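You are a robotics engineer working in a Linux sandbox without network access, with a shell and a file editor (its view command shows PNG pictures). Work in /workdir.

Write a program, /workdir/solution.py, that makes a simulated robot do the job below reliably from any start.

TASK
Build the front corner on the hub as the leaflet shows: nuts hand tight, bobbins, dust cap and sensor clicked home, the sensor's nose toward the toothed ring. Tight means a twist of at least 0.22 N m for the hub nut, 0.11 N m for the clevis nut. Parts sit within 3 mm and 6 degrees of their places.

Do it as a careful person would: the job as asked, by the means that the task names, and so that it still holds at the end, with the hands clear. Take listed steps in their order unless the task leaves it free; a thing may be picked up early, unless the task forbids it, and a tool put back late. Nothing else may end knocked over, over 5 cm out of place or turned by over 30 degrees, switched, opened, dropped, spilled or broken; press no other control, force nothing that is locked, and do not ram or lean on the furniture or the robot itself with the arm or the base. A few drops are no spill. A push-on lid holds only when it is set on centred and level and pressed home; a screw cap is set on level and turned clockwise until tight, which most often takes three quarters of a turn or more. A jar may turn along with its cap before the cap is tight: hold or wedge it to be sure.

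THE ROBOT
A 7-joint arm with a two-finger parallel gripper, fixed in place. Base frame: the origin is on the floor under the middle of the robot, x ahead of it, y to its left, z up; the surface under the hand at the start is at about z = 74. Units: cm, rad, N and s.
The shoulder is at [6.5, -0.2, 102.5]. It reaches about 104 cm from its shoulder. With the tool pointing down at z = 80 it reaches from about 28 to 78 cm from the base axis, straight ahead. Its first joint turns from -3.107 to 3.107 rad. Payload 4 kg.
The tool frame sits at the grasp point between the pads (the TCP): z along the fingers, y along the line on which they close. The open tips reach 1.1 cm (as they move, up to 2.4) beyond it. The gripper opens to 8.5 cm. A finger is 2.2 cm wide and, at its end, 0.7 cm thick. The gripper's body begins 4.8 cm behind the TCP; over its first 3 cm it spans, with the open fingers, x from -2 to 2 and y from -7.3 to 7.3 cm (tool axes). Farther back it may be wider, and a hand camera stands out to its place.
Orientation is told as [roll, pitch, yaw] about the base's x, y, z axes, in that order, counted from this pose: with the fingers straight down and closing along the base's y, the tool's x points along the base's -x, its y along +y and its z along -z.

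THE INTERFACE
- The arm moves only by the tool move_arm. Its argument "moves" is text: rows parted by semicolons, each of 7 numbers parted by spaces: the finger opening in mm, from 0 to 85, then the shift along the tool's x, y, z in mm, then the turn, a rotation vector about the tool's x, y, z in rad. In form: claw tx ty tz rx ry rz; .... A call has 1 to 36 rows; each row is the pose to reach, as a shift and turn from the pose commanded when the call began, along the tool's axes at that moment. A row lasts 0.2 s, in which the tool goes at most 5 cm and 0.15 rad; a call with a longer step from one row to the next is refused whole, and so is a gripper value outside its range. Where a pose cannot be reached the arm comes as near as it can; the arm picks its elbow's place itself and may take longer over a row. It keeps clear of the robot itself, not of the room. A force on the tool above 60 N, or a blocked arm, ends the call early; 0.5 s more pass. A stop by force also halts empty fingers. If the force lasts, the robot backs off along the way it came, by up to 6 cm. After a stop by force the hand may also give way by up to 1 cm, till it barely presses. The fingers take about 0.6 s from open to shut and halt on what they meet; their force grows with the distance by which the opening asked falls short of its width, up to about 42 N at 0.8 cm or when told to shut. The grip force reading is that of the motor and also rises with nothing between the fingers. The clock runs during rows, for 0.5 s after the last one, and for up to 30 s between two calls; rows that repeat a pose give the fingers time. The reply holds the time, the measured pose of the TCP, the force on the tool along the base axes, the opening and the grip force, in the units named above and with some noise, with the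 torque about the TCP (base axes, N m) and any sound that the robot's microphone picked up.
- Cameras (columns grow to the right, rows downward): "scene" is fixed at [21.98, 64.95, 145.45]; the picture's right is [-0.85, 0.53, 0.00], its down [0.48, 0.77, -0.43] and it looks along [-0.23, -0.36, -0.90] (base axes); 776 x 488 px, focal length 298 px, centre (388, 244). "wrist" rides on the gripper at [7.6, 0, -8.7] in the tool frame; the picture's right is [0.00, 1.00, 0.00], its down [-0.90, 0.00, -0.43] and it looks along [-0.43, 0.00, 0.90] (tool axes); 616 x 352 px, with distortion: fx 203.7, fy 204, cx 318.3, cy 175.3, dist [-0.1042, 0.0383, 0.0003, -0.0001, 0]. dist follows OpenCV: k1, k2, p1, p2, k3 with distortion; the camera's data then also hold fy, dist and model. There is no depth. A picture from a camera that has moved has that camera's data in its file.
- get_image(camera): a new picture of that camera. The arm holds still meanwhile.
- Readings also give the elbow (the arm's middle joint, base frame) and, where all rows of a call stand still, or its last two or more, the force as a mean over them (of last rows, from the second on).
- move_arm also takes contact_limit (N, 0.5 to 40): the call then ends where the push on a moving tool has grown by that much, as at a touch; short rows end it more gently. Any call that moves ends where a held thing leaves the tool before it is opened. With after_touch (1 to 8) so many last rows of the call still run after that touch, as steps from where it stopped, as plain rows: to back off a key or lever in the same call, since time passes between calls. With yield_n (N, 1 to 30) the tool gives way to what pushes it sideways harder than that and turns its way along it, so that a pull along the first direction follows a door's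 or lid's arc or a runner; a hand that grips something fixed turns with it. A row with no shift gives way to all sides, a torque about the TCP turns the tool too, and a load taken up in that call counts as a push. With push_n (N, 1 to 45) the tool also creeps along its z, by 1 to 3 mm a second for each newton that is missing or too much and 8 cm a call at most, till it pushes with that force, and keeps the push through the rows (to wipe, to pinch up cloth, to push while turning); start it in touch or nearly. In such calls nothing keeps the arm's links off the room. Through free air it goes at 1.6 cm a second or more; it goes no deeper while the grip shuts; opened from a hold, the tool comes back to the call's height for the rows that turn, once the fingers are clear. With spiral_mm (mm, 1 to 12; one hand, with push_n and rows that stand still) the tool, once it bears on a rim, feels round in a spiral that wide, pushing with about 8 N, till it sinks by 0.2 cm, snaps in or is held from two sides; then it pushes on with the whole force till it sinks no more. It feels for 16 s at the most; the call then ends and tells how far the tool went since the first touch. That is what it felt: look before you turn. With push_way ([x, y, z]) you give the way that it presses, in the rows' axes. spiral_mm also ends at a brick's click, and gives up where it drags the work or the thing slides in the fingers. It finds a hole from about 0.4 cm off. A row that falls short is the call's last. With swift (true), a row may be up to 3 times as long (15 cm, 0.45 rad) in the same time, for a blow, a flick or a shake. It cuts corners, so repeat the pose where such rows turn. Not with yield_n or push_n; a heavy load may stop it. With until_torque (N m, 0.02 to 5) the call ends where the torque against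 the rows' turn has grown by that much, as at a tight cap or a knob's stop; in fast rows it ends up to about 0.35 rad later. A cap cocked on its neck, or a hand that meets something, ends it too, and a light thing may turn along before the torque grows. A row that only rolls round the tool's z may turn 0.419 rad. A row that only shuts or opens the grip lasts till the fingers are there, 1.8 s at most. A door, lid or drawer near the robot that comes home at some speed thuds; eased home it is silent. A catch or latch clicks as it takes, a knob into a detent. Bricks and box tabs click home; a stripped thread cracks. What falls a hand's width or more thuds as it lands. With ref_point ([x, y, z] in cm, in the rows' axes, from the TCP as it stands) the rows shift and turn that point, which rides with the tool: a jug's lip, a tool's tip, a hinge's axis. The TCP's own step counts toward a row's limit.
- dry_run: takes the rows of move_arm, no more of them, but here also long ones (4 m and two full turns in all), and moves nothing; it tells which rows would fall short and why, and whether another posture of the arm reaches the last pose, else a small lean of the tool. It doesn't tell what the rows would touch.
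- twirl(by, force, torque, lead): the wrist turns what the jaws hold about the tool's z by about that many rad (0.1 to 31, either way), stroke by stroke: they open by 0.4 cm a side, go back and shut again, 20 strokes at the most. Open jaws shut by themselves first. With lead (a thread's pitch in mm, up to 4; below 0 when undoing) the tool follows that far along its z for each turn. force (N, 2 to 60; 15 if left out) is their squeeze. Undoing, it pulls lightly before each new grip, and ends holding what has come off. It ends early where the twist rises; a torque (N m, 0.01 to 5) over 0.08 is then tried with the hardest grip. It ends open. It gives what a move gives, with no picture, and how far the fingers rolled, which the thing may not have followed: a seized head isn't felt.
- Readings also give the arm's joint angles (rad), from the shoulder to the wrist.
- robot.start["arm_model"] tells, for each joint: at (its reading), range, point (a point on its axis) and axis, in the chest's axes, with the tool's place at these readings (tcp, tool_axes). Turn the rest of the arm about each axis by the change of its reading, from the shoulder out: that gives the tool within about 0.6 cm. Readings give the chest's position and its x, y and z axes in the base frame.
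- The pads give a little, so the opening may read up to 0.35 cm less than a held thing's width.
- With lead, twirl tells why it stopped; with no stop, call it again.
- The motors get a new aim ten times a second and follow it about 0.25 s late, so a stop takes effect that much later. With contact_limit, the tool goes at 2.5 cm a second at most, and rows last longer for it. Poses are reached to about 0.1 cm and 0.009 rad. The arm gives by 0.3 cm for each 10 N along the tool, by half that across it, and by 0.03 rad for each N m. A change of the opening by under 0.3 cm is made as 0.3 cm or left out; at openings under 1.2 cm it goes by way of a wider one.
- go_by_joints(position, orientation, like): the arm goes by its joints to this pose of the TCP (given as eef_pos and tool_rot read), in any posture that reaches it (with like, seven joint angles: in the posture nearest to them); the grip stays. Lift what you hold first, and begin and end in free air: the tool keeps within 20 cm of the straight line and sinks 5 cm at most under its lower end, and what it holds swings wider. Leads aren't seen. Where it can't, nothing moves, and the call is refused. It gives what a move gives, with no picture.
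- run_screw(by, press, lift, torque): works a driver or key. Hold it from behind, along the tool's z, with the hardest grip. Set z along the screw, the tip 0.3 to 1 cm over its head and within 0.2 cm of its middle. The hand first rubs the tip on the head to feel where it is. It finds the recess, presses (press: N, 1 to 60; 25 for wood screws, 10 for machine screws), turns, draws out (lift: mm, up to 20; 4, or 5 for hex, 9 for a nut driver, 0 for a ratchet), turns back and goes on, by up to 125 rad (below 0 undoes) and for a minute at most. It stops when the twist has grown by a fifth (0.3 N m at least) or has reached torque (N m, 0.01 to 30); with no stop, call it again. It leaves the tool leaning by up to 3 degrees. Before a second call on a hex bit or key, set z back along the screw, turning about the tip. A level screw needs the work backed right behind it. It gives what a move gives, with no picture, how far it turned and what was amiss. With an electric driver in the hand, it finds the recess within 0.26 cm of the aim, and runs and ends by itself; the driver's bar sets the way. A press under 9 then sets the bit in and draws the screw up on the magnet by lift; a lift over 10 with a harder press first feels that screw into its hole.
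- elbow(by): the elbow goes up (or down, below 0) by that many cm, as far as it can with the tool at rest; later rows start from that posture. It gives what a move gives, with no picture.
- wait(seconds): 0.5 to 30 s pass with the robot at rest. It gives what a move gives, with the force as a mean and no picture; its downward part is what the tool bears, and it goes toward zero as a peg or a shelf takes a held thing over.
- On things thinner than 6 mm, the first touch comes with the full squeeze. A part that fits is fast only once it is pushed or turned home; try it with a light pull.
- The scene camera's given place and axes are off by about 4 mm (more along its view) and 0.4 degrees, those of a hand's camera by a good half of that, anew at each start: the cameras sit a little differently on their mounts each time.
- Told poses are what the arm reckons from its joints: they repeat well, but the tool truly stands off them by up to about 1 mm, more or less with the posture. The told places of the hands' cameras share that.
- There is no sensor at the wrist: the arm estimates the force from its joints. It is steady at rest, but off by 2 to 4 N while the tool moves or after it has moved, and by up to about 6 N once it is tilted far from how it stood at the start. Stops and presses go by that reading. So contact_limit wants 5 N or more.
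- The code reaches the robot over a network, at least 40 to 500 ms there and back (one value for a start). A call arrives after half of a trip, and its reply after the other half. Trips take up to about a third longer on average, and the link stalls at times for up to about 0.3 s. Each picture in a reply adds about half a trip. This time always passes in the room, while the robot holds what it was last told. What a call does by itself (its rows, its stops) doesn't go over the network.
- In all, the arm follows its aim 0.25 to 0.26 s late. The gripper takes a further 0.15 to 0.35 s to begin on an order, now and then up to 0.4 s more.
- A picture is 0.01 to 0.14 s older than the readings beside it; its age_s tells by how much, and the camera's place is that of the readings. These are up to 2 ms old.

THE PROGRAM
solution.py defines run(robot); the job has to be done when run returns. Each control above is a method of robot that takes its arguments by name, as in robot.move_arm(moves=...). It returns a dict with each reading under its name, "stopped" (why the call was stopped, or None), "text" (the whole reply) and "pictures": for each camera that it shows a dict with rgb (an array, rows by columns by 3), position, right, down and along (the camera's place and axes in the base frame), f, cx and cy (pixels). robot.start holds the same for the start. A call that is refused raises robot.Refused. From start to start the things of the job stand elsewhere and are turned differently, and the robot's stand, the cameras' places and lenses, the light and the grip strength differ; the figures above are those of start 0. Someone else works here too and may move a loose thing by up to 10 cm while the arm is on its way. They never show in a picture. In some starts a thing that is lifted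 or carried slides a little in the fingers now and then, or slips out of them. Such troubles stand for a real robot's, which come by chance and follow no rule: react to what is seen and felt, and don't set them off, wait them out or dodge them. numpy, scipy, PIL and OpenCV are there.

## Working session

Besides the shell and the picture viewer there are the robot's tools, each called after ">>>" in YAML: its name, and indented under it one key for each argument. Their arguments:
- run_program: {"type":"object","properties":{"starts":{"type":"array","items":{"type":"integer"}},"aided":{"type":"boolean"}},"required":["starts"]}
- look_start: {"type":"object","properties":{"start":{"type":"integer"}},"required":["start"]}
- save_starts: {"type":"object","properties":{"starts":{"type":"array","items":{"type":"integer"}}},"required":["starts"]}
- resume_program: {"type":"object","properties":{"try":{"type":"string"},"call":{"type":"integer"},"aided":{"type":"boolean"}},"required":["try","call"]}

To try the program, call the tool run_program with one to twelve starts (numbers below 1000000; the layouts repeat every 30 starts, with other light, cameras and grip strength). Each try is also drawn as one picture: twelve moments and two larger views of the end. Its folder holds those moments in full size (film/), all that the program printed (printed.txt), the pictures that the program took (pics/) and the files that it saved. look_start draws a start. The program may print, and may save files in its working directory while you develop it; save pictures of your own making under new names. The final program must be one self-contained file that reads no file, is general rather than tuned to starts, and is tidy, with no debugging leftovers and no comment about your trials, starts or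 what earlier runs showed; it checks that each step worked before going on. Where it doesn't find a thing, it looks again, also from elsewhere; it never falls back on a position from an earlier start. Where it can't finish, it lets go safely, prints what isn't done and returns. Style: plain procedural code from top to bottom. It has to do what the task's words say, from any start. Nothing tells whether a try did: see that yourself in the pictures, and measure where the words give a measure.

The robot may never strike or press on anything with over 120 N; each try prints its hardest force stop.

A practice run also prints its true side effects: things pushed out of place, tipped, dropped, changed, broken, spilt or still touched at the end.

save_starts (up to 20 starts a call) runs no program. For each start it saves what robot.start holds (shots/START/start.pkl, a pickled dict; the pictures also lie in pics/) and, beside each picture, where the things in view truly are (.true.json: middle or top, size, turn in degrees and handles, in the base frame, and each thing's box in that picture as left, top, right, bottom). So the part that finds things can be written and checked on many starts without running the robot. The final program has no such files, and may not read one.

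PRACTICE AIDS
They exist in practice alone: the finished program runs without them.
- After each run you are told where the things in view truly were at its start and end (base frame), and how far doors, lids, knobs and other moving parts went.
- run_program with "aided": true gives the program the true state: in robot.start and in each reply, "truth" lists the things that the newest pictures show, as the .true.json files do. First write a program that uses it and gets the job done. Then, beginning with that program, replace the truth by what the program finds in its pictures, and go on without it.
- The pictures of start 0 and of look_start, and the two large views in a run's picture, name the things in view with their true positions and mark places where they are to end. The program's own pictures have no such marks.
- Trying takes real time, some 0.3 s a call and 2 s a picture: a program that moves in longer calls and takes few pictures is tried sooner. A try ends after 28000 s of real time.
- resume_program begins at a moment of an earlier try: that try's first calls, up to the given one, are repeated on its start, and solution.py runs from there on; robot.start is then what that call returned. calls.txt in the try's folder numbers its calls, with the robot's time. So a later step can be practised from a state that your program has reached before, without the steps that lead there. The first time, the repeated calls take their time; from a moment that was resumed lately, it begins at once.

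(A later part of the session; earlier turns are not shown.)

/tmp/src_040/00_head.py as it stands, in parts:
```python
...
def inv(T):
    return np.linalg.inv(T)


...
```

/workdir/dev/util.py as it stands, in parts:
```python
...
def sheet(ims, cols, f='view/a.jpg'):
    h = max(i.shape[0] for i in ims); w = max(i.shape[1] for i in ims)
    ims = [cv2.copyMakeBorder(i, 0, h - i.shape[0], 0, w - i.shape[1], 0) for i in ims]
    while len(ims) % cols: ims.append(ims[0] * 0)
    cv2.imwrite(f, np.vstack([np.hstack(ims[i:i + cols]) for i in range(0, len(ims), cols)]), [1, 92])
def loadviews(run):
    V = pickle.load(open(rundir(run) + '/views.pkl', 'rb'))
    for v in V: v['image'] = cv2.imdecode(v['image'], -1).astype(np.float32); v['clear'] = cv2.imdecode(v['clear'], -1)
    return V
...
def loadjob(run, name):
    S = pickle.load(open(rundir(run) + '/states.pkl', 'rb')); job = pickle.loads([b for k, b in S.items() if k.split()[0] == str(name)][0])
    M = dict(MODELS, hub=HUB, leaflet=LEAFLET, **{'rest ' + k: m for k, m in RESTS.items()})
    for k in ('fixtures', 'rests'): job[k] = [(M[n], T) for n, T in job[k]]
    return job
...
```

>>> run_program:
  starts: [43,45,46,57]

```text
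start 43: the program ran to its end; ended at 649 s after 386 calls; force stops 0; side effects: fc bearing0 on the floor; picture: runs/041_start43/film.png
truly, at the start (base frame, cm): floating brake disc middle [22.1, 69.1, 75.8], turned -45.0 degrees; seal ring middle [24.9, 52.2, 74.4], turned -49.0 degrees; wheel bearing middle [18.6, 42.9, 74.6], turned -41.0 degrees; bearing spacer middle [45.7, 55.8, 74.7], turned -105.0 degrees; front upright middle [56.0, 34.5, 76.9], turned -51.0 degrees; wheel bearing middle [25.7, 33.2, 74.6], turned -112.0 degrees; toothed speed ring middle [36.3, 26.2, 74.5], turned -20.0 degrees; camber shim middle [61.0, 13.1, 75.3], turned 74.0 degrees; ball joint clevis middle [71.5, 24.1, 74.6], turned -159.0 degrees; drive bobbin middle [2.3, 57.8, 75.4], turned -45.0 degrees; drive bobbin middle [5.3, 54.9, 75.4], turned -45.0 degrees; hub nut middle [49.3, 14.4, 74.6], turned 169.0 degrees; dust cap middle [47.7, 24.7, 74.7], turned -25.0 degrees; speed sensor middle [54.9, 23.3, 76.3], turned -42.0 degrees; clevis nut middle [55.3, 5.4, 74.5], turned -31.0 degrees; clevis nut middle [47.3, 7.2, 74.5], turned 85.0 degrees
truly, at the end (base frame, cm): floating brake disc middle [37.5, 44.6, 78.4], turned 15.0 degrees; bearing spacer middle [37.5, 44.5, 82.2], turned -75.0 degrees; front upright middle [38.4, 43.7, 83.1], turned -45.0 degrees; wheel bearing middle [37.5, 44.6, 80.8], turned 23.0 degrees; toothed speed ring middle [36.3, 26.2, 74.5], turned -20.0 degrees; camber shim middle [61.0, 13.1, 75.3], turned 74.0 degrees; ball joint clevis middle [71.5, 24.1, 74.6], turned -159.0 degrees; drive bobbin middle [42.9, 43.1, 78.7], turned -120.0 degrees; drive bobbin middle [36.0, 50.0, 78.7], turned -74.0 degrees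; drive bobbin middle [38.9, 39.1, 78.7], turned -60.0 degrees; drive bobbin middle [41.4, 48.5, 78.7], turned -30.0 degrees; drive bobbin middle [32.1, 46.0, 78.7], turned -119.0 degrees; drive bobbin middle [33.5, 40.6, 78.7], turned -29.0 degrees; hub nut middle [49.3, 14.4, 74.6], turned 169.0 degrees; dust cap middle [47.7, 24.7, 74.7], turned -25.0 degrees; speed sensor middle [54.9, 23.3, 76.3], turned -42.0 degrees
Setback: FORCED drop at [ -1. -68. 152.].
Setback: FORCED drop at [-16. 108. 105.].
Setback: FORCED drop at [ -5.  -6. 177.].
Setback: no bearing is to be seen.
Stopped: the bearing could not be fitted.
Not fitted: bearing, toothed ring, hub nut, dust cap, sensor, shim, clevis, clevis nut, clevis nut

start 45: the program ran to its end; ended at 753 s after 422 calls; force stops 0; side effects: none; picture: runs/041_start45/film.png
truly, at the start (base frame, cm): floating brake disc middle [16.1, 73.8, 75.8], turned -54.0 degrees; seal ring middle [10.2, 52.6, 74.4], turned -21.0 degrees; wheel bearing middle [48.1, 55.0, 74.6], turned -172.0 degrees; bearing spacer middle [26.2, 34.0, 74.7], turned -62.0 degrees; front upright middle [66.1, 23.4, 76.9], turned 142.0 degrees; wheel bearing middle [17.2, 42.4, 74.6], turned 65.0 degrees; toothed speed ring middle [32.7, 26.8, 74.5], turned -36.0 degrees; camber shim middle [52.6, 18.8, 75.3], turned 15.0 degrees; ball joint clevis middle [65.9, 2.4, 74.6], turned 113.0 degrees; drive bobbin middle [1.6, 65.6, 75.4], turned -47.0 degrees; drive bobbin middle [4.5, 62.5, 75.4], turned -47.0 degrees; hub nut middle [41.4, 23.2, 74.6], turned 38.0 degrees; dust cap middle [41.7, 32.9, 74.7], turned -45.0 degrees; speed sensor middle [49.8, 34.3, 76.3], turned -23.0 degrees; clevis nut middle [60.0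, 8.9, 74.5], turned -20.0 degrees; clevis nut middle [41.5, 14.6, 74.5], turned -60.0 degrees
truly, at the end (base frame, cm): floating brake disc middle [33.9, 48.1, 78.4], turned 15.0 degrees; wheel bearing middle [40.7, 50.1, 79.8], turned 171.0 degrees; bearing spacer middle [34.0, 48.1, 82.2], turned 146.0 degrees; front upright middle [34.9, 47.2, 83.1], turned -45.0 degrees; wheel bearing middle [33.9, 48.1, 80.8], turned 67.0 degrees; toothed speed ring middle [32.7, 26.8, 74.5], turned -36.0 degrees; camber shim middle [52.6, 18.8, 75.3], turned 15.0 degrees; ball joint clevis middle [65.9, 2.4, 74.6], turned 113.0 degrees; drive bobbin middle [39.4, 46.6, 78.7], turned -107.0 degrees; drive bobbin middle [30.0, 44.1, 78.7], turned -78.0 degrees; drive bobbin middle [35.4, 42.7, 78.7], turned -48.0 degrees; drive bobbin middle [37.9, 52.0, 78.7], turned -47.0 degrees; drive bobbin middle [28.5, 49.5, 78.7], turned -107.0 degrees; drive bobbin middle [32.5, 53.5, 78.7], turned -47.0 degrees; hub nut middle [41.4, 23.2, 74.6], turned 38.0 degrees; dust cap middle [41.7, 32.9, 74.7], turned -45.0 degrees
Setback: the seal ring does not sit on its seat.
Setback: the seal ring slipped out of the fingers.
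Setback: FORCED drop at [ -0.   1. 175.].
Setback: FORCED drop at [  35. -122.  106.].
Setback: FORCED drop at [  4.  11. 178.].
Setback: no bearing is to be seen.
Stopped: the bearing could not be fitted.
Not fitted: bearing, toothed ring, hub nut, dust cap, sensor, shim, clevis, clevis nut, clevis nut

start 46: the program ran to its end; ended at 1883 s after 822 calls; force stops 0; side effects: none; picture: runs/041_start46/film.png
truly, at the start (base frame, cm): floating brake disc middle [11.7, 68.1, 75.8], turned -47.0 degrees; seal ring middle [11.6, 45.2, 74.4], turned -11.0 degrees; wheel bearing middle [19.0, 54.3, 74.6], turned -112.0 degrees; bearing spacer middle [24.0, 60.9, 74.7], turned -27.0 degrees; front upright middle [56.7, 27.5, 76.9], turned 114.0 degrees; wheel bearing middle [20.4, 29.8, 74.6], turned -27.0 degrees; toothed speed ring middle [25.3, 23.5, 74.5], turned -45.0 degrees; camber shim middle [53.8, 13.2, 75.3], turned 39.0 degrees; ball joint clevis middle [60.8, 0.1, 74.6], turned -97.0 degrees; drive bobbin middle [-4.3, 53.1, 75.4], turned -49.0 degrees; drive bobbin middle [-1.6, 50.0, 75.4], turned -49.0 degrees; drive bobbin middle [1.2, 46.8, 75.4], turned -49.0 degrees; drive bobbin middle [-1.2, 55.9, 75.4], turned -49.0 degrees; drive bobbin middle [1.6, 52.7, 75.4], turned -49.0 degrees; drive bobbin middle [4.3, 49.6, 75.4], turned -49.0 degrees; hub nut middle [38.7, 16.4, 74.6], turned -44.0 degrees
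truly, at the end (base frame, cm): floating brake disc middle [30.4, 44.6, 78.4], turned 15.0 degrees; front upright middle [31.4, 43.7, 83.1], turned -45.0 degrees; wheel bearing middle [30.4, 44.6, 83.5], turned -30.0 degrees; toothed speed ring middle [30.4, 44.6, 84.7], turned -31.0 degrees; camber shim middle [24.8, 50.2, 83.8], turned -45.0 degrees; ball joint clevis middle [23.7, 51.4, 84.6], turned -46.0 degrees; drive bobbin middle [31.8, 39.1, 78.7], turned -49.0 degrees; drive bobbin middle [28.9, 50.0, 78.7], turned -64.0 degrees; drive bobbin middle [26.4, 40.6, 78.7], turned -64.0 degrees; drive bobbin middle [25.0, 46.0, 78.7], turned -78.0 degrees; drive bobbin middle [35.8, 43.1, 78.7], turned -109.0 degrees; drive bobbin middle [34.4, 48.5, 78.7], turned -34.0 degrees; hub nut middle [30.4, 44.6, 85.9], turned -4.0 degrees; dust cap middle [30.4, 44.6, 87.2], turned 179.0 degrees; speed sensor middle [33.4, 41.6, 84.3], turned -45.0 degrees; clevis nut middle [48.4, 16.8, 74.5], turned -65.0 degrees
Setback: FORCED drop at [-70.  -5. 164.].
Setback: FORCED drop at [ -0.  -0. 179.].
Setback: FORCED drop at [  24. -123.  112.].
Setback: FORCED drop at [  73. -121.  116.].
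Setback: FORCED drop at [ 258. -141.   66.].
Setback: FORCED drop at [ 93. -52. 133.].
Setback: FORCED drop at [ 79.  -7. 163.].
Setback: the sensor is not where it was seen.
Setback: FORCED drop at [-79.   2. 153.].
Setback: FORCED drop at [-68.  -1. 159.].
Setback: the fingers did not close well on the clevis.
Setback: FORCED drop at [448. -38.  68.].
Not fitted: clevis nut

start 57: the program ran to its end; ended at 908 s after 535 calls; force stops 0; side effects: none; picture: runs/041_start57/film.png
truly, at the start (base frame, cm): floating brake disc middle [69.4, 22.7, 75.8], turned -89.0 degrees; seal ring middle [49.6, 17.9, 74.4], turned -121.0 degrees; wheel bearing middle [46.4, 10.1, 74.6], turned -88.0 degrees; bearing spacer middle [40.3, 0.2, 74.7], turned 16.0 degrees; front upright middle [75.0, -35.8, 76.9], turned 114.0 degrees; wheel bearing middle [50.4, -1.5, 74.6], turned 24.0 degrees; toothed speed ring middle [46.1, -15.5, 74.5], turned -104.0 degrees; camber shim middle [58.6, -40.0, 75.3], turned -3.0 degrees; ball joint clevis middle [75.1, -16.5, 74.6], turned -169.0 degrees; drive bobbin middle [47.1, 36.8, 75.4], turned -87.0 degrees; drive bobbin middle [47.3, 32.6, 75.4], turned -87.0 degrees; drive bobbin middle [47.6, 28.5, 75.4], turned -87.0 degrees; drive bobbin middle [51.3, 37.1, 75.4], turned -87.0 degrees; drive bobbin middle [51.5, 32.9, 75.4], turned -87.0 degrees; drive bobbin middle [51.8, 28.7, 75.4], turned -87.0 degrees; hub nut middle [45.9, -28.7, 74.6], turned 45.0 degrees
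truly, at the end (base frame, cm): 
Setback: the fingers met something on their way to the bearing.
Setback: FORCED drop at [  5. -34. 177.].
Setback: FORCED drop at [  -2. -227.   67.].
Setback: no bearing is to be seen.
Setback: no bearing is to be seen.
Stopped: the bearing could not be fitted.
Not fitted: bearing, toothed ring, hub nut, dust cap, sensor, shim, clevis, clevis nut, clevis nut
```

```bash
cd /workdir; ./R 041 | grep -v "^[1-6] bobbin.*)\s*$" | cut -c1-1100
```

```text
##### runs/041_start43
0 brake disc: h h h =0.99(-0.1 -1.4 -1.5) yaw0.003 
7 seal ring: h L-3.3 =1.0(0.8 -0.3 -1.9) 
8 bearing: #187 !! FORCED drop at [ -1 -68 152.] #201 examine bearing 1.15 at [ -2 -117 6.] [-0 0 1.] over -0.6 H0.94[-2.7 1.3 -234 263] (0.48 -0.3) H0.99[0.4 -0.3 17 -66] (0.97 0.1) H0.99[0.4 -0.3 16 -62] (0.98 0.1) L-2.2 =1.0(-0.1 -0.0 -2.2) 
9 spacer: #225 !! FORCED drop at [-16 108 105.] #239 examine spacer 1.02 at [-25 138 6.] [-0 0 1.] over -0.5 h L0.3 =0.89(-0.7 -0.6 0.8) 
10 upright: h h L-0.5 =0.99(-0.3 0.2 -0.6) 
11 bearing: #277 !! FORCED drop at [ -5 -6 177.] thud, thud, thud =0.4c0.02(1.0 0.4 -4.6) lean0.036 #297 examine bearing -0.8 at [ 5 -3 49.] [-0 0 1.] over 42.6 #303 examine bearing 0.05 at [-39 -4 63.] [ 0.26 -0.97 0 ] over 35.2 #321 examine bearing 0.02 at [64 7 86.] [0.05 1 0 ] over 58.7 #327 examine bearing 0.08 at [91 15 84.] [-0.29 -0.96 0 ] over 56.8 #339 examine bearing -0.04 at [ -9 3 -16.] [1 0.07 0 ] over -43.4 #357 examine bearing 0.0 at [-68 -9 65.] [0.71 0.71 0 ] over 37.0 #363 examine bearing 0.13 at [46 0 68.] [-0.13 0.99 0 ] over 41.0 #375 examine bearing -0.8 at [-13 -11 55.] [-0 0 1.] over 48.7 #381 examine bearing -0.8 at [46 -3 31.] [-0 0 1.] over 24.6 #381 !! no bearing is to be seen
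386 270 real 480
##### runs/041_start45
0 brake disc: h h h =0.99(1.0 -0.6 -1.4) yaw-0.003 
7 seal ring: h L-3.4 =0.27c0.44(0.2 0.7 8.5) =0.3c0.48(-0.3 0.5 4.5) lean0.034 #177 !! the seal ring does not sit on its seat #192 examine seal ring -0.44 at [ 223 -131 -17.] [-0.54 -0.84 0 ] over -42.0 #198 examine seal ring 0.83 at [ 65 -10 13.] [0.68 0.68 0.29] over -11.4 #216 examine seal ring 0.39 at [109 1 35.] [-0.28 -0.96 0 ] over 10.1 #222 examine seal ring -0.74 at [ -3 136 -181.] [-0.91 0.21 0.35] over -205.1 #228 examine seal ring 1.02 at [ 0 0 113.] [-0.03 0.2 0.98] over 105.3 #235 !! the seal ring slipped out of the fingers =0.9(-0.1 0.0 -0.3) =0.97(-0.1 -1.1 -3.0) 
8 bearing: #254 !! FORCED drop at [ -0 1 175.] =0.97(-0.7 -0.0 -0.6) =1.0(0.2 -0.4 -1.7) 
9 spacer: #273 !! FORCED drop at [ 35 -122 106.] #287 examine spacer 0.97 at [ -22 -125 7.] [-0 0 1.] over -0.1 h L-0.1 =0.87(0.3 0.2 0.3) lean0.029 
10 upright: h L-0.4 =0.98(-0.1 0.5 -0.3) 
11 bearing: #325 !! FORCED drop at [ 4 11 178.] =0.37c0.03(0.3 0.1 -5.3) #345 examine bearing 0.3 at [35 63 68.] [-0.03 -0.06 1 ] over 59.8 #351 examine bearing -0.8 at [ 4 -8 55.] [-0 0 1.] over 48.6 #369 examine bearing 0.01 at [48 -9 54.] [-0.64 0.77 0 ] over 26.0 #375 examine bearing 0.13 at [-57 6 90.] [ 0.33 -0.94 0 ] over 62.3 #399 examine bearing 0.26 at [42 1 69.] [-0.15 0.99 0 ] over 41.9 #411 examine bearing 0.31 at [34 63 68.] [-0 0 1.] over 61.3 #417 examine bearing 0.0 at [-27 -8 76.] [0.71 0.71 0 ] over 49.0 #417 !! no bearing is to be seen
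422 318 real 567
##### runs/041_start46
0 brake disc: h h =1.0(0.8 -0.7 -1.5) yaw-0.0 
7 seal ring: H0.96[2.2 -2.9 63 17] (0.79 0.4) h L0.7 =1.0(0.5 -0.2 2.0) 
8 bearing: #179 !! FORCED drop at [-70 -5 164.] #193 examine bearing 1.11 at [-137 -11 6.] [0 0 1.] over -0.6 h L-2.2 =1.0(0.2 -0.2 -0.6) 
9 spacer: #214 !! FORCED drop at [ -0 -0 179.] =0.9(0.1 -0.1 0.1) =0.91(-0.2 0.3 2.2) 
10 upright: H0.83[-0.1 -0.0 -1 3] (0.83 -0.1) L1.6 L-0.3 =0.99(0.3 0.9 -0.4) 
11 bearing: #249 !! FORCED drop at [ 24 -123 112.] #263 examine bearing 1.07 at [ 33 -159 6.] [0 0 1.] over -0.7 h L-1.8 =1.0(0.0 0.3 5.1) lean0.038 
12 toothed ring: #285 !! FORCED drop at [ 73 -121 116.] #299 examine toothed ring 1.04 at [ 114 -170 5.] [0 0 1.] over -0.2 h L4.1 L4.0 H0.93[0.1 -0.2 -55 -2] (0.93 0.4) H0.91[0.1 -0.3 -53 -4] (0.92 0.4) L3.6 L0.3 =0.81(0.1 -0.5 -1.1) 
13 hub nut: #327 !! FORCED drop at [ 258 -141 66.] #341 examine hub nut 0.96 at [ 258 -142 5.] [0 0 1.] over -0.3 h L1.7 L-0.5 L3.8 L1.3 L0.26 =0.92(0.2 0.3 -0.2) #376 tight 41.3 0.001:0.08 0.002:0.35 0.010:0.44 0.013:0.57 0.016:0.87 0.025:1.19 =0.92(0.2 0.3 0.0) #383 nut turned 0.014 =0.91(0.3 0.2 0.1) 
14 dust cap: thud #394 !! FORCED drop at [ 93 -52 133.] #408 examine dust cap 1.09 at [ 157 -102 6.] [0 0 1.] over -0.6 h L-0.3 T1.0 snap T-0.7 =1.0(0.1 0.2 -0.8) 
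15 sensor: thud #435 !! FORCED drop at [ 79 -7 163.] =0.3c0.0(0.3 1.9 6.1) yaw0.018 #455 examine sensor 0.71 at [ 277 -138 9.] [ 0.41 -0.91 -0.02] over 1.3 #455 retrieve 7.1 tilt 0.0 wrist 0.81 width 15.8 #462 lay tilt -0.02 wrist -1.4 [202 8 8.] 0.0 #477 examine sensor 0.69 at [184 8 10.] [-0.99 -0.1 -0.01] over 1.7 #477 retrieve 7.6 tilt 0.0 wrist -1.4 width 15.8 #484 lay tilt -0.01 wrist -1.4 [202 8 8.] -0.0 #499 examine sensor 0.7 at [184 9 7.] [-1 -0.1 0 ] over -0.7 #499 retrieve 11.7 tilt 0.0 wrist 1.73 width 15.8 #506 lay tilt -0.0 wrist 1.4 [ 468 -115 8.] -0.0 #521 examine sensor 0.73 at [459 -98 9.] [-0.66 0.75 0.02] over 0.5 #521 retrieve 1.8 tilt -0.45 wrist 1.37 width 15.8 H0.66[0.3 -4.4 -179 107] (0.35 0.2) #528 lay tilt 1.26 wrist 1.76 [181 11 0.] 1.0 c0.34 #534 !! the sensor is not where it was seen #549 examine sensor 0.71 at [212 -10 8.] [ 0.95 -0.31 -0 ] over 0.1 #549 retrieve 21.6 tilt 0.0 wrist 1.42 width 15.8 #556 lay tilt -0.0 wrist -1.4 [202 8 8.] 0.0 #571 examine sensor 0.68 at [185 4 9.] [-0.99 -0.11 -0 ] over 0.8 #571 retrieve 11.9 tilt 0.3 wrist 1.76 width 
16 shim: #635 !! FORCED drop at [-79 2 153.] =0.41c0.0(-1.8 -0.9 -1.3) lean0.046 #655 examine shim 1.09 at [-44 5 98.] [0 0 1.] over 96.7 h H0.96[1.2 -1.3 16 4] (0.95 0.4) L-1.2 =0.91(0.5 0.4 -0.2) 
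17 clevis: #680 !! FORCED drop at [-68 -1 159.] =0.29c0.16(-1.3 -0.3 11.5) lean0.032 #700 examine clevis 0.63 at [-53 56 59.] [-0.94 0.33 0 ] over 25.2 #700 retrieve 11.9 tilt 0.0 wrist -0.68 width 11.5 #705 !! the fingers did not close well on the clevis =0.31c0.17(-0.9 -0.8 -2.4) lean0.036 #725 examine clevis 0.29 at [-53 54 52.] [-0.86 0.07 0.5 ] over 16.3 #731 examine clevis 1.11 at [ -98 -102 12.] [ 0.01 -0.2 0.98] over -0.1 h L-1.1 =0.97(-0.6 0.6 -0.6) 
18 clevis nut: #754 !! FORCED drop at [448 -38 68.] #768 examine clevis nut 0.98 at [449 -37 5.] [0 0 1.] over -0.6 H1.0[1.7 -0.7 13 18] (1.0 1.0) L0.6 L4.53 L2.87 L1.2 L0.19 =0.78(-0.6 0.2 -0.3) #808 tight 14.1 0.002:0.03 0.007:0.12 0.012:0.16 0.019:0.15 0.035:0.17 0.052:0.13 0.075:0.25 0.002:-0.14 -0.021:-0.19 -0.037:-0.20 =0.79(-0.7 0.2 -0.1) #815 nut turned -0.002 =0.94(0.2 0.6 2.4) 
19 clevis nut:
822 819 real 2131
##### runs/041_start57
0 brake disc: h h =1.0(0.6 0.5 -1.9) yaw0.002 
7 seal ring: h h L-4.8 =1.0(0.7 -0.2 -1.0) 
8 bearing: #183 !! the fingers met something on their way to the bearing #197 examine bearing 0.27 at [-161 -167 15.] [ 0 -0.08 1 ] over 6.6 #203 examine bearing 0.59 at [ 15 -126 6.] [0 0 1.] over -0.6 #210 !! FORCED drop at [ 5 -34 177.] =0.33c0.0(0.1 -0.6 -1.5) #224 stock bearing 1 [(0.95, -160, -167), (0.91, -160, -167), (0.89, 66, -114), (0.67, 65, -115)] #230 examine bearing 0.3 at [ 67 -114 16.] [ 0.03 -0.09 1 ] over 6.6 #236 examine bearing -0.54 at [-79 26 15.] [0 0 1.] over 8.0 #254 examine bearing 0.0 at [ 92 123 -92.] [-0.5 0.86 0 ] over -119.9 #260 examine bearing 0.57 at [-161 -168 6.] [0 0 1.] over -0.6 h L-2.2 =1.0(0.1 0.2 -0.3) 
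9 spacer: #281 !! FORCED drop at [ -2 -227 67.] #289 stock bearing 1 [] #295 examine spacer 1.01 at [ -2 -227 7.] [0 0 1.] over 0.1 h L0.3 =0.88(1.0 0.0 2.3) 
10 upright: h L-0.2 =0.99(-0.2 0.5 -0.3) 
11 bearing: =0.4c0.03(-0.7 -0.5 -4.7) lean0.026 #341 examine bearing -0.8 at [-17 8 31.] [0 0 1.] over 24.7 #347 examine bearing 0.33 at [ 67 -114 16.] [ 0.05 -0.1 0.99] over 6.4 #365 examine bearing 0.04 at [-66 -10 71.] [0.5 0.81 0.3 ] over 42.5 #371 examine bearing 0.0 at [ 47 -12 52.] [-0 1 0.] over 24.4 #377 examine bearing 0.26 at [60 18 83.] [-0.24 -0.97 0 ] over 55.5 #389 examine bearing 0.0 at [-74 10 89.] [ 0.5 -0.86 0 ] over 61.7 #407 examine bearing -0.31 at [12 3 78.] [-0.04 0.11 0.99] over 68.4 #413 examine bearing -0.8 at [-53 -0 33.] [0 0 1.] over 26.3 #425 examine bearing -0.79 at [-51 150 13.] [0 0 1.] over 6.6 #431 examine bearing -0.08 at [ 75 -27 -49.] [0.68 0.74 0 ] over -76.3 #431 !! no bearing is to be seen #446 examine bearing 0.31 at [ 67 -114 16.] [ 0.04 -0.11 0.99] over 6.1 #452 examine bearing -0.8 at [-26 10 24.] [0 0 1.] over 17.2 #470 examine bearing 0.02 at [42 -5 73.] [ 0 -1 0.] over 45.1 #476 examine bearing 0.02 at [-64 -10 65.] [0.51 0.84 0.2 ] over 36.9 #488 examine bearing 0.07 at [-64 18 89.] [ 0.23 -0.97 0 ] over 61.6 #506 examine bearing -0.0
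535 324 real 557
```

```bash
cd /workdir && for d in runs/040* runs/041*; do echo $d; awk '/^== 7 /,/^== 8 /' $d/log.txt | grep "lower<slide_on\|held seal" | sed 's/  */ /g' | cut -c1-170| head -4; done; ./G 041_start57 176 184; ./P 041_start57 176 190
```

```text
runs/040_start38
 held seal ring 0.88 [ -0.27 -0.03 0.05 3.42 24.62 -12.73] [-0.42 -0.03 23.42]
 #174 t=350 lower<slide_on p=-0.3,0.4,131.8 w=0.10 F=-0.4,0.4,0.5 M=-0.13,0.01,0.09 o=49.2 g=18 q=0.3,1.2,-0.2,1.2,0.2 stopped in row 4: touch
runs/040_start40
 held seal ring 0.93 [-0.74 0.09 0.88 2.92 14.93 -0.38] [-0.5 0.09 25.13]
 #176 t=339 lower<slide_on p=0.1,0.0,132.2 w=-0.06 F=1.1,0.8,3.5 M=0.01,-0.05,0.05 o=49.6 g=25 q=0.4,0.9,-0.3,1.3,0.1 
runs/040_start41
 held seal ring 0.94 [ 2.29 0.08 0.44 11.96 61.69 -76.99] [ 1.92 0.08 24.75]
 held seal ring 0.88 [ -0.13 0.05 0.1 17.21 4.86 -123.08] [ 1.79 0.13 24.84]
 #172 t=322 lower<slide_on p=-0.7,-0.3,130.9 w=-0.08 F=-0.0,1.4,1.0 M=0.06,-0.04,0.28 o=42.8 g=0 q=-0.0,0.8,0.0,1.4,-0.1 
runs/040_start54
 held seal ring 0.95 [ -0.17 0.03 -0.45 10.61 23.73 -14.6 ] [-0.24 0.03 23.7 ]
 #169 t=341 lower<slide_on p=-0.1,0.6,131.1 w=0.10 F=0.5,-2.2,1.3 M=0.35,-0.04,-0.04 o=49.2 g=24 q=0.3,1.2,-0.2,1.2,0.2 
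runs/041_start43
 held seal ring 0.97 [-0.88 -0.04 -0.11 3.49 13.58 -0.15] [-0.88 -0.04 23.88]
 #176 t=309 lower<slide_on p=-0.4,0.6,131.1 w=0.09 F=0.2,0.2,0.9 M=-0.07,0.13,0.04 o=49.7 g=24 q=0.2,1.4,-0.1,1.1,0.2 
runs/041_start45
 held seal ring 0.93 [-0.77 -0. -0.31 5.44 16.03 -1.41] [-1.22 -0. 24.06]
 #168 t=308 lower<slide_on p=0.1,0.5,131.3 w=0.01 F=3.0,-3.1,2.9 M=0.02,0.08,0.08 o=49.6 g=39 q=0.2,1.3,-0.1,1.1,0.1 
runs/041_start46
 held seal ring 0.96 [ 2.2 -0.06 -2.94 -4.92 62.97 17.06] [ 3.16 -0.06 20.9 ]
 held seal ring 0.87 [-0.09 -0.03 0.21 -4.7 13.27 18.91] [ 3.07 -0.09 21.11]
 #168 t=305 lower<slide_on p=0.1,-1.3,132.6 w=-0.01 F=-0.5,2.8,-0.8 M=-0.10,0.01,-0.14 o=48.3 g=20 q=0.1,1.5,-0.0,1.0,0.0 stopped in row 4: touch
runs/041_start57
 held seal ring 0.97 [-0.56 -0.07 0.23 0.16 17.69 -3.43] [-1.06 -0.07 24.41]
 held seal ring 0.96 [-0.73 -0.04 0.47 -2.65 13.07 1.53] [-1.23 -0.04 24.65]
 #174 t=304 lower<slide_on p=0.2,0.9,130.4 w=0.00 F=-1.1,-1.9,1.8 M=0.20,-0.02,-0.00 o=49.6 g=33 q=-0.0,1.3,0.0,1.1,0.0 
 #176 t=308 drive<move p=0.5,0.7,159.1 w=0.00 F=-0.8,-0.5,0.1 M=0.04,-0.03,-0.13 o=58.7 g=0 q=-0.0,1.2,0.0,1.2,0.0 
 #177 t=309 drive<move p=0.4,1.9,165.3 w=0.00 F=-0.5,-1.5,1.4 M=0.25,-0.10,-0.18 o=58.7 g=0 q=-0.0,1.2,0.0,1.2,0.0 
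RES seal ring 1.0 [ 0.69 -0.17 -1.04] lean 0.005 yaw -0.0 colour 0.94
== 8 bearing: resume at call 178 real 351
 plan bearing 3.0 lean 0.0
 #179 t=312 drive<travel p=-101.7,-165.9,76.6 w=-0.25 F=-0.8,-1.2,1.8 M=0.21,-0.08,-0.10 o=71.6 g=0 q=-0.0,1.9,0.0,0.6,-0.3 
 close bearing [(0.98, array([-0.46, -0.01, -0.27, 0. , -0. , 0. ])), (0.86, array([ 38.99, -116.12, -0.17, 0. , 0. , 0. ]))]
 plan bearing 1.0 lean 0.0
 #181 t=314 drive<move p=-101.1,-166.4,56.7 w=-0.24 F=-1.4,-2.5,-1.1 M=0.34,-0.11,0.08 o=71.6 g=0 q=-0.0,1.9,0.0,0.6,-0.3 
 #182 t=315 drive<move p=-101.1,-166.0,43.5 w=-0.24 F=-0.9,-0.1,0.7 M=0.04,-0.04,0.11 o=71.6 g=0 q=-0.0,1.9,0.0,0.5,-0.3 
 #183 t=317 lower<take p=-101.1,-166.2,28.8 w=-0.24 F=-0.7,-0.1,1.6 M=-0.02,0.01,-0.14 o=71.6 g=0 q=-0.0,2.0,0.0,0.5,-0.2 stopped in row 3: touch
 miss [-0.22 0.11 7.31 3. -1.05 -0.92]
SETBACK the fingers met something on their way to the bearing
#178=36:inspect< #180=37:look_clo #184=38:do_step #188=39:look_aro #190=40:look_aro 
```

```bash
cd /workdir && cat dev/env.py && cat > dev/t19.py <<'E'
exec(open('dev/env.py').read())
ims=[]
for r in ['040_start38','041_start45','040_start40','040_start54']:
    V=loadviews(r); job=loadjob(r,7)
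    for i,v in enumerate(V):
        for k,T in v['fits']:
            if k=='seal ring':
                H=inv(job['hub'])@T
                print(r,i,v['tag'],H[:3,3].round(1),H[:3,2].round(2),'toolx',(inv(job['hub'])@v['tool'])[:3,0].round(2))
                if v['tag'].startswith('line_up'):
                    im=v['image'][120:330,200:440].astype(np.uint8)[:,:,::-1]; ims.append(cv2.resize(im,None,fx=2,fy=2,interpolation=cv2.INTER_CUBIC))
sheet(ims,4)
E
python3 dev/t19.py | uniq -f3 | cut -c1-150
```

```text
import glob
for _f in sorted(glob.glob('src/*.py')): exec(compile(''.join(l if not l.rstrip().endswith('# DEV') else '\n' for l in open(_f)), _f, 'exec'))
exec(open('dev/util.py').read())
040_start38 36 look_closely<take [-195.6 -163.    -1.3] [0. 0. 1.] toolx [-0.26  0.97  0.  ]
040_start38 37 line_up<put_on [ -0.4  -0.4 153.3] [ 0.01 -0.02  1.  ] toolx [-0.26  0.97 -0.  ]
040_start38 38 inspect<fit_part [ 1.5 -1.1 58.7] [ 0. -0.  1.] toolx [-0.26  0.97 -0.01]
040_start38 40 look_around<search [  0.3  -0.3 110.5] [-0.03  0.22  0.98] toolx [-0.16  0.99 -0.  ]
040_start38 44 look_around<search [ 0.2 -0.  53.2] [-0.01 -0.04  1.  ] toolx [-0.16  0.99 -0.  ]
040_start38 45 look_around<search [ 0.2 -0.  53.2] [-0.01 -0.04  1.  ] toolx [-0.15  0.99 -0.  ]
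040_start38 46 look_around<search [ 0.2 -0.  53.2] [-0.01 -0.04  1.  ] toolx [-0.15  0.99  0.  ]
040_start38 47 inspect<fit_part [ 0.2 -1.3 50.6] [-0.  0.  1.] toolx [-0.16  0.99  0.  ]
041_start45 34 look_closely<take [-199.3 -136.6   -1.3] [-0.  0.  1.] toolx [-0.5   0.87  0.  ]
041_start45 35 line_up<put_on [  0.3   0.3 153.3] [ 0.01 -0.01  1.  ] toolx [-0.26  0.97 -0.  ]
041_start45 36 inspect<fit_part [ 0.6 -0.6 61.9] [-0.    0.01  1.  ] toolx [-0.27  0.96 -0.  ]
041_start45 37 look_around<inspect [ 0.3 -0.  57.8] [-0.03 -0.01  1.  ] toolx [-0.26  0.97 -0.  ]
041_start45 38 look_around<inspect [ 0.3 -0.  57.8] [-0.03 -0.01  1.  ] toolx [-0.25  0.97  0.  ]
041_start45 39 look_around<inspect [ 0.3 -0.  57.8] [-0.03 -0.01  1.  ] toolx [-0.25  0.97 -0.  ]
041_start45 44 look_around<search [ 225.2 -128.4  -17. ] [-0.54 -0.84  0.  ] toolx [0.2  0.98 0.  ]
041_start45 45 look_around<search [ 225.2 -128.4  -17. ] [-0.54 -0.84  0.  ] toolx [0.21 0.98 0.  ]
041_start45 46 look_around<search [ 225.2 -128.4  -17. ] [-0.54 -0.84  0.  ] toolx [ 0.21  0.98 -0.  ]
041_start45 47 look_around<search [ 62.7 -12.3  12.2] [0.68 0.68 0.29] toolx [-0.08  1.   -0.  ]
041_start45 56 look_around<search [109.6   4.7  35.2] [-0.28 -0.96  0.  ] toolx [-0.06  1.    0.  ]
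041_start45 57 look_around<search [109.6   4.7  35.2] [-0.28 -0.96  0.  ] toolx [-0.05  1.    0.  ]
041_start45 59 look_around<search [   0.5  135.3 -182. ] [-0.91  0.21  0.35] toolx [-0.13  0.99 -0.  ]
041_start45 60 look_around<search [   0.5  135.3 -182. ] [-0.91  0.21  0.35] toolx [-0.13  0.99  0.  ]
041_start45 61 look_around<search [   0.5  135.3 -182. ] [-0.91  0.21  0.35] toolx [-0.14  0.99 -0.  ]
041_start45 62 look_around<search [  0.2  -0.6 109.4] [-0.03  0.2   0.98] toolx [-0.24  0.97  0.  ]
041_start45 63 look_around<search [  0.2  -0.6 109.4] [-0.03  0.2   0.98] toolx [-0.25  0.97  0.  ]
041_start45 66 look_around<search [-0.1  0.  53.3] [-0.   -0.03  1.  ] toolx [-0.26  0.97  0.  ]
041_start45 68 look_around<search [-0.1  0.  53.3] [-0.   -0.03  1.  ] toolx [-0.26  0.97 -0.  ]
041_start45 69 inspect<fit_part [-0.2 -1.1 50.6] [ 0. -0.  1.] toolx [-0.26  0.97  0.  ]
040_start40 37 look_closely<take [-223.  -152.1   -1.1] [0. 0. 1.] toolx [-0.5   0.87 -0.  ]
040_start40 38 line_up<put_on [  0.3  -0.6 151.5] [ 0.   -0.02  1.  ] toolx [-0.  1.  0.]
040_start40 39 inspect<fit_part [-0.2 -1.6 53.6] [ 0.02 -0.04  1.  ] toolx [-0.    1.   -0.01]
040_start54 33 look_closely<take [-158.4  -74.3   -1. ] [0. 0. 1.] toolx [-0.5   0.87 -0.  ]
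040_start54 34 line_up<put_on [ -0.1   0.5 154.1] [ 0.02 -0.02  1.  ] toolx [-0.26  0.97  0.  ]
040_start54 35 inspect<fit_part [ 0.  -0.4 55.5] [-0.01  0.01  1.  ] toolx [-0.26  0.97 -0.02]
```

View /workdir/view/a.jpg

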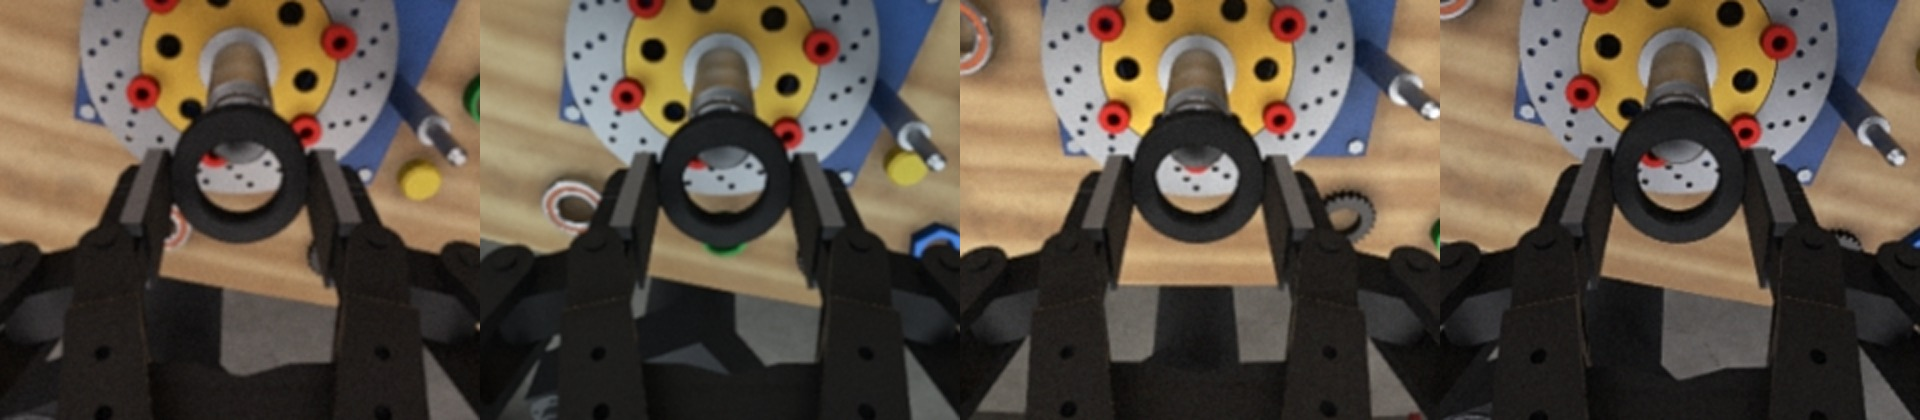

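```bash
cd /workdir && for d in runs/031* runs/033* runs/037* runs/039*; do echo $d; awk '/^== 7 /,/^== 8 /' $d/log.txt | grep "lower<slide_on\|RES seal\|slide_on<" | sed 's/  */ /g; s/M=[^ ]* //; s/q=[^ ]* //' | cut -c1-130| head -8; done
```

```text
runs/031_start0
 #197 t=353 lower<slide_on p=0.1,0.2,87.9 w=0.07 F=-0.4,0.0,1.1 o=48.3 g=25 q3=0.2 
RES seal ring 1.0 [ 0.15 -0.61 2.8 ] lean 0.018 yaw 1.833
runs/033_start1
runs/033_start10
runs/033_start2
 #221 t=425 lower<slide_on p=0.0,0.4,126.9 w=0.02 F=-0.8,0.8,2.1 o=50.2 g=26 q3=0.3 stopped in row 5: touch
 #222 t=426 lower<slide_on p=-0.3,1.1,125.2 w=0.02 F=-0.1,-0.4,0.1 o=50.2 g=23 q3=0.3 stopped in row 2: touch
 #228 t=435 lower<slide_on p=0.0,-1.2,127.9 w=0.03 F=-0.6,1.0,0.9 o=50.2 g=25 q3=0.3 stopped in row 5: touch
 #229 t=436 lower<slide_on p=0.1,-1.1,127.6 w=0.03 F=-0.4,0.1,0.3 o=50.2 g=25 q3=0.3 stopped in row 2: touch
runs/033_start3
runs/037_start10
 #173 t=372 lower<slide_on p=-0.2,-0.2,131.2 w=-0.07 F=-2.4,0.6,-1.5 o=49.8 g=21 q3=0.3 
RES seal ring 0.98 [-0.62 -0.76 -1.7 ] lean 0.01 yaw 1.57
runs/037_start2
 #247 t=494 lower<slide_on p=-0.4,1.1,131.7 w=0.02 F=0.1,-0.6,1.1 o=50.2 g=25 q3=0.4 
RES seal ring 0.99 [-0.18 -0.84 -1.13] lean 0.016 yaw 1.832
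runs/037_start29
 #186 t=388 lower<slide_on p=0.1,-0.2,129.9 w=0.13 F=3.5,1.1,-0.1 o=48.7 g=23 q3=0.2 
RES seal ring 1.0 [-0.39 -1. -2.15] lean 0.003 yaw 1.832
runs/037_start4
 #167 t=366 lower<slide_on p=-0.2,0.1,129.8 w=0.02 F=1.4,-0.1,-0.4 o=49.2 g=22 q3=0.2 
RES seal ring 1.0 [ 0.16 -0.21 -1.32] lean 0.016 yaw 1.57
runs/039_start12
 #500 t=820 lower<slide_on p=0.0,0.9,131.1 w=-0.11 F=1.1,-1.6,2.9 o=48.8 g=19 stops so far: 1
RES seal ring 0.98 [ 0.62 -0.24 -3. ] lean 0.002 yaw -0.0 colour 0.17
runs/039_start29
RES seal ring 0.3 [ 0.06 0.15 50.77] lean 0.022 yaw -0.001 colour 0.25
 #701 t=1300 lower<slide_on p=-0.6,1.1,131.2 w=0.04 F=1.9,-0.6,-2.0 o=48.7 g=23 
RES seal ring 0.97 [1.13 0.02 0.63] lean 0.026 yaw -0.0 colour 0.14
runs/039_start6
 #770 t=1590 lower<slide_on p=0.3,0.6,131.1 w=0.09 F=0.6,-2.2,0.8 o=49.1 g=24 
RES seal ring 0.99 [ 0.96 -0.38 -2.94] lean 0.004 yaw -0.0 colour 0.09
runs/039_start7
 #710 t=1303 lower<slide_on p=-0.9,-0.4,130.1 w=-0.10 F=0.4,-0.7,-0.5 o=43.2 g=0 
RES seal ring 1.0 [ 1.37 0.08 -3.59] lean 0.004 yaw 0.0 colour 0.11
```

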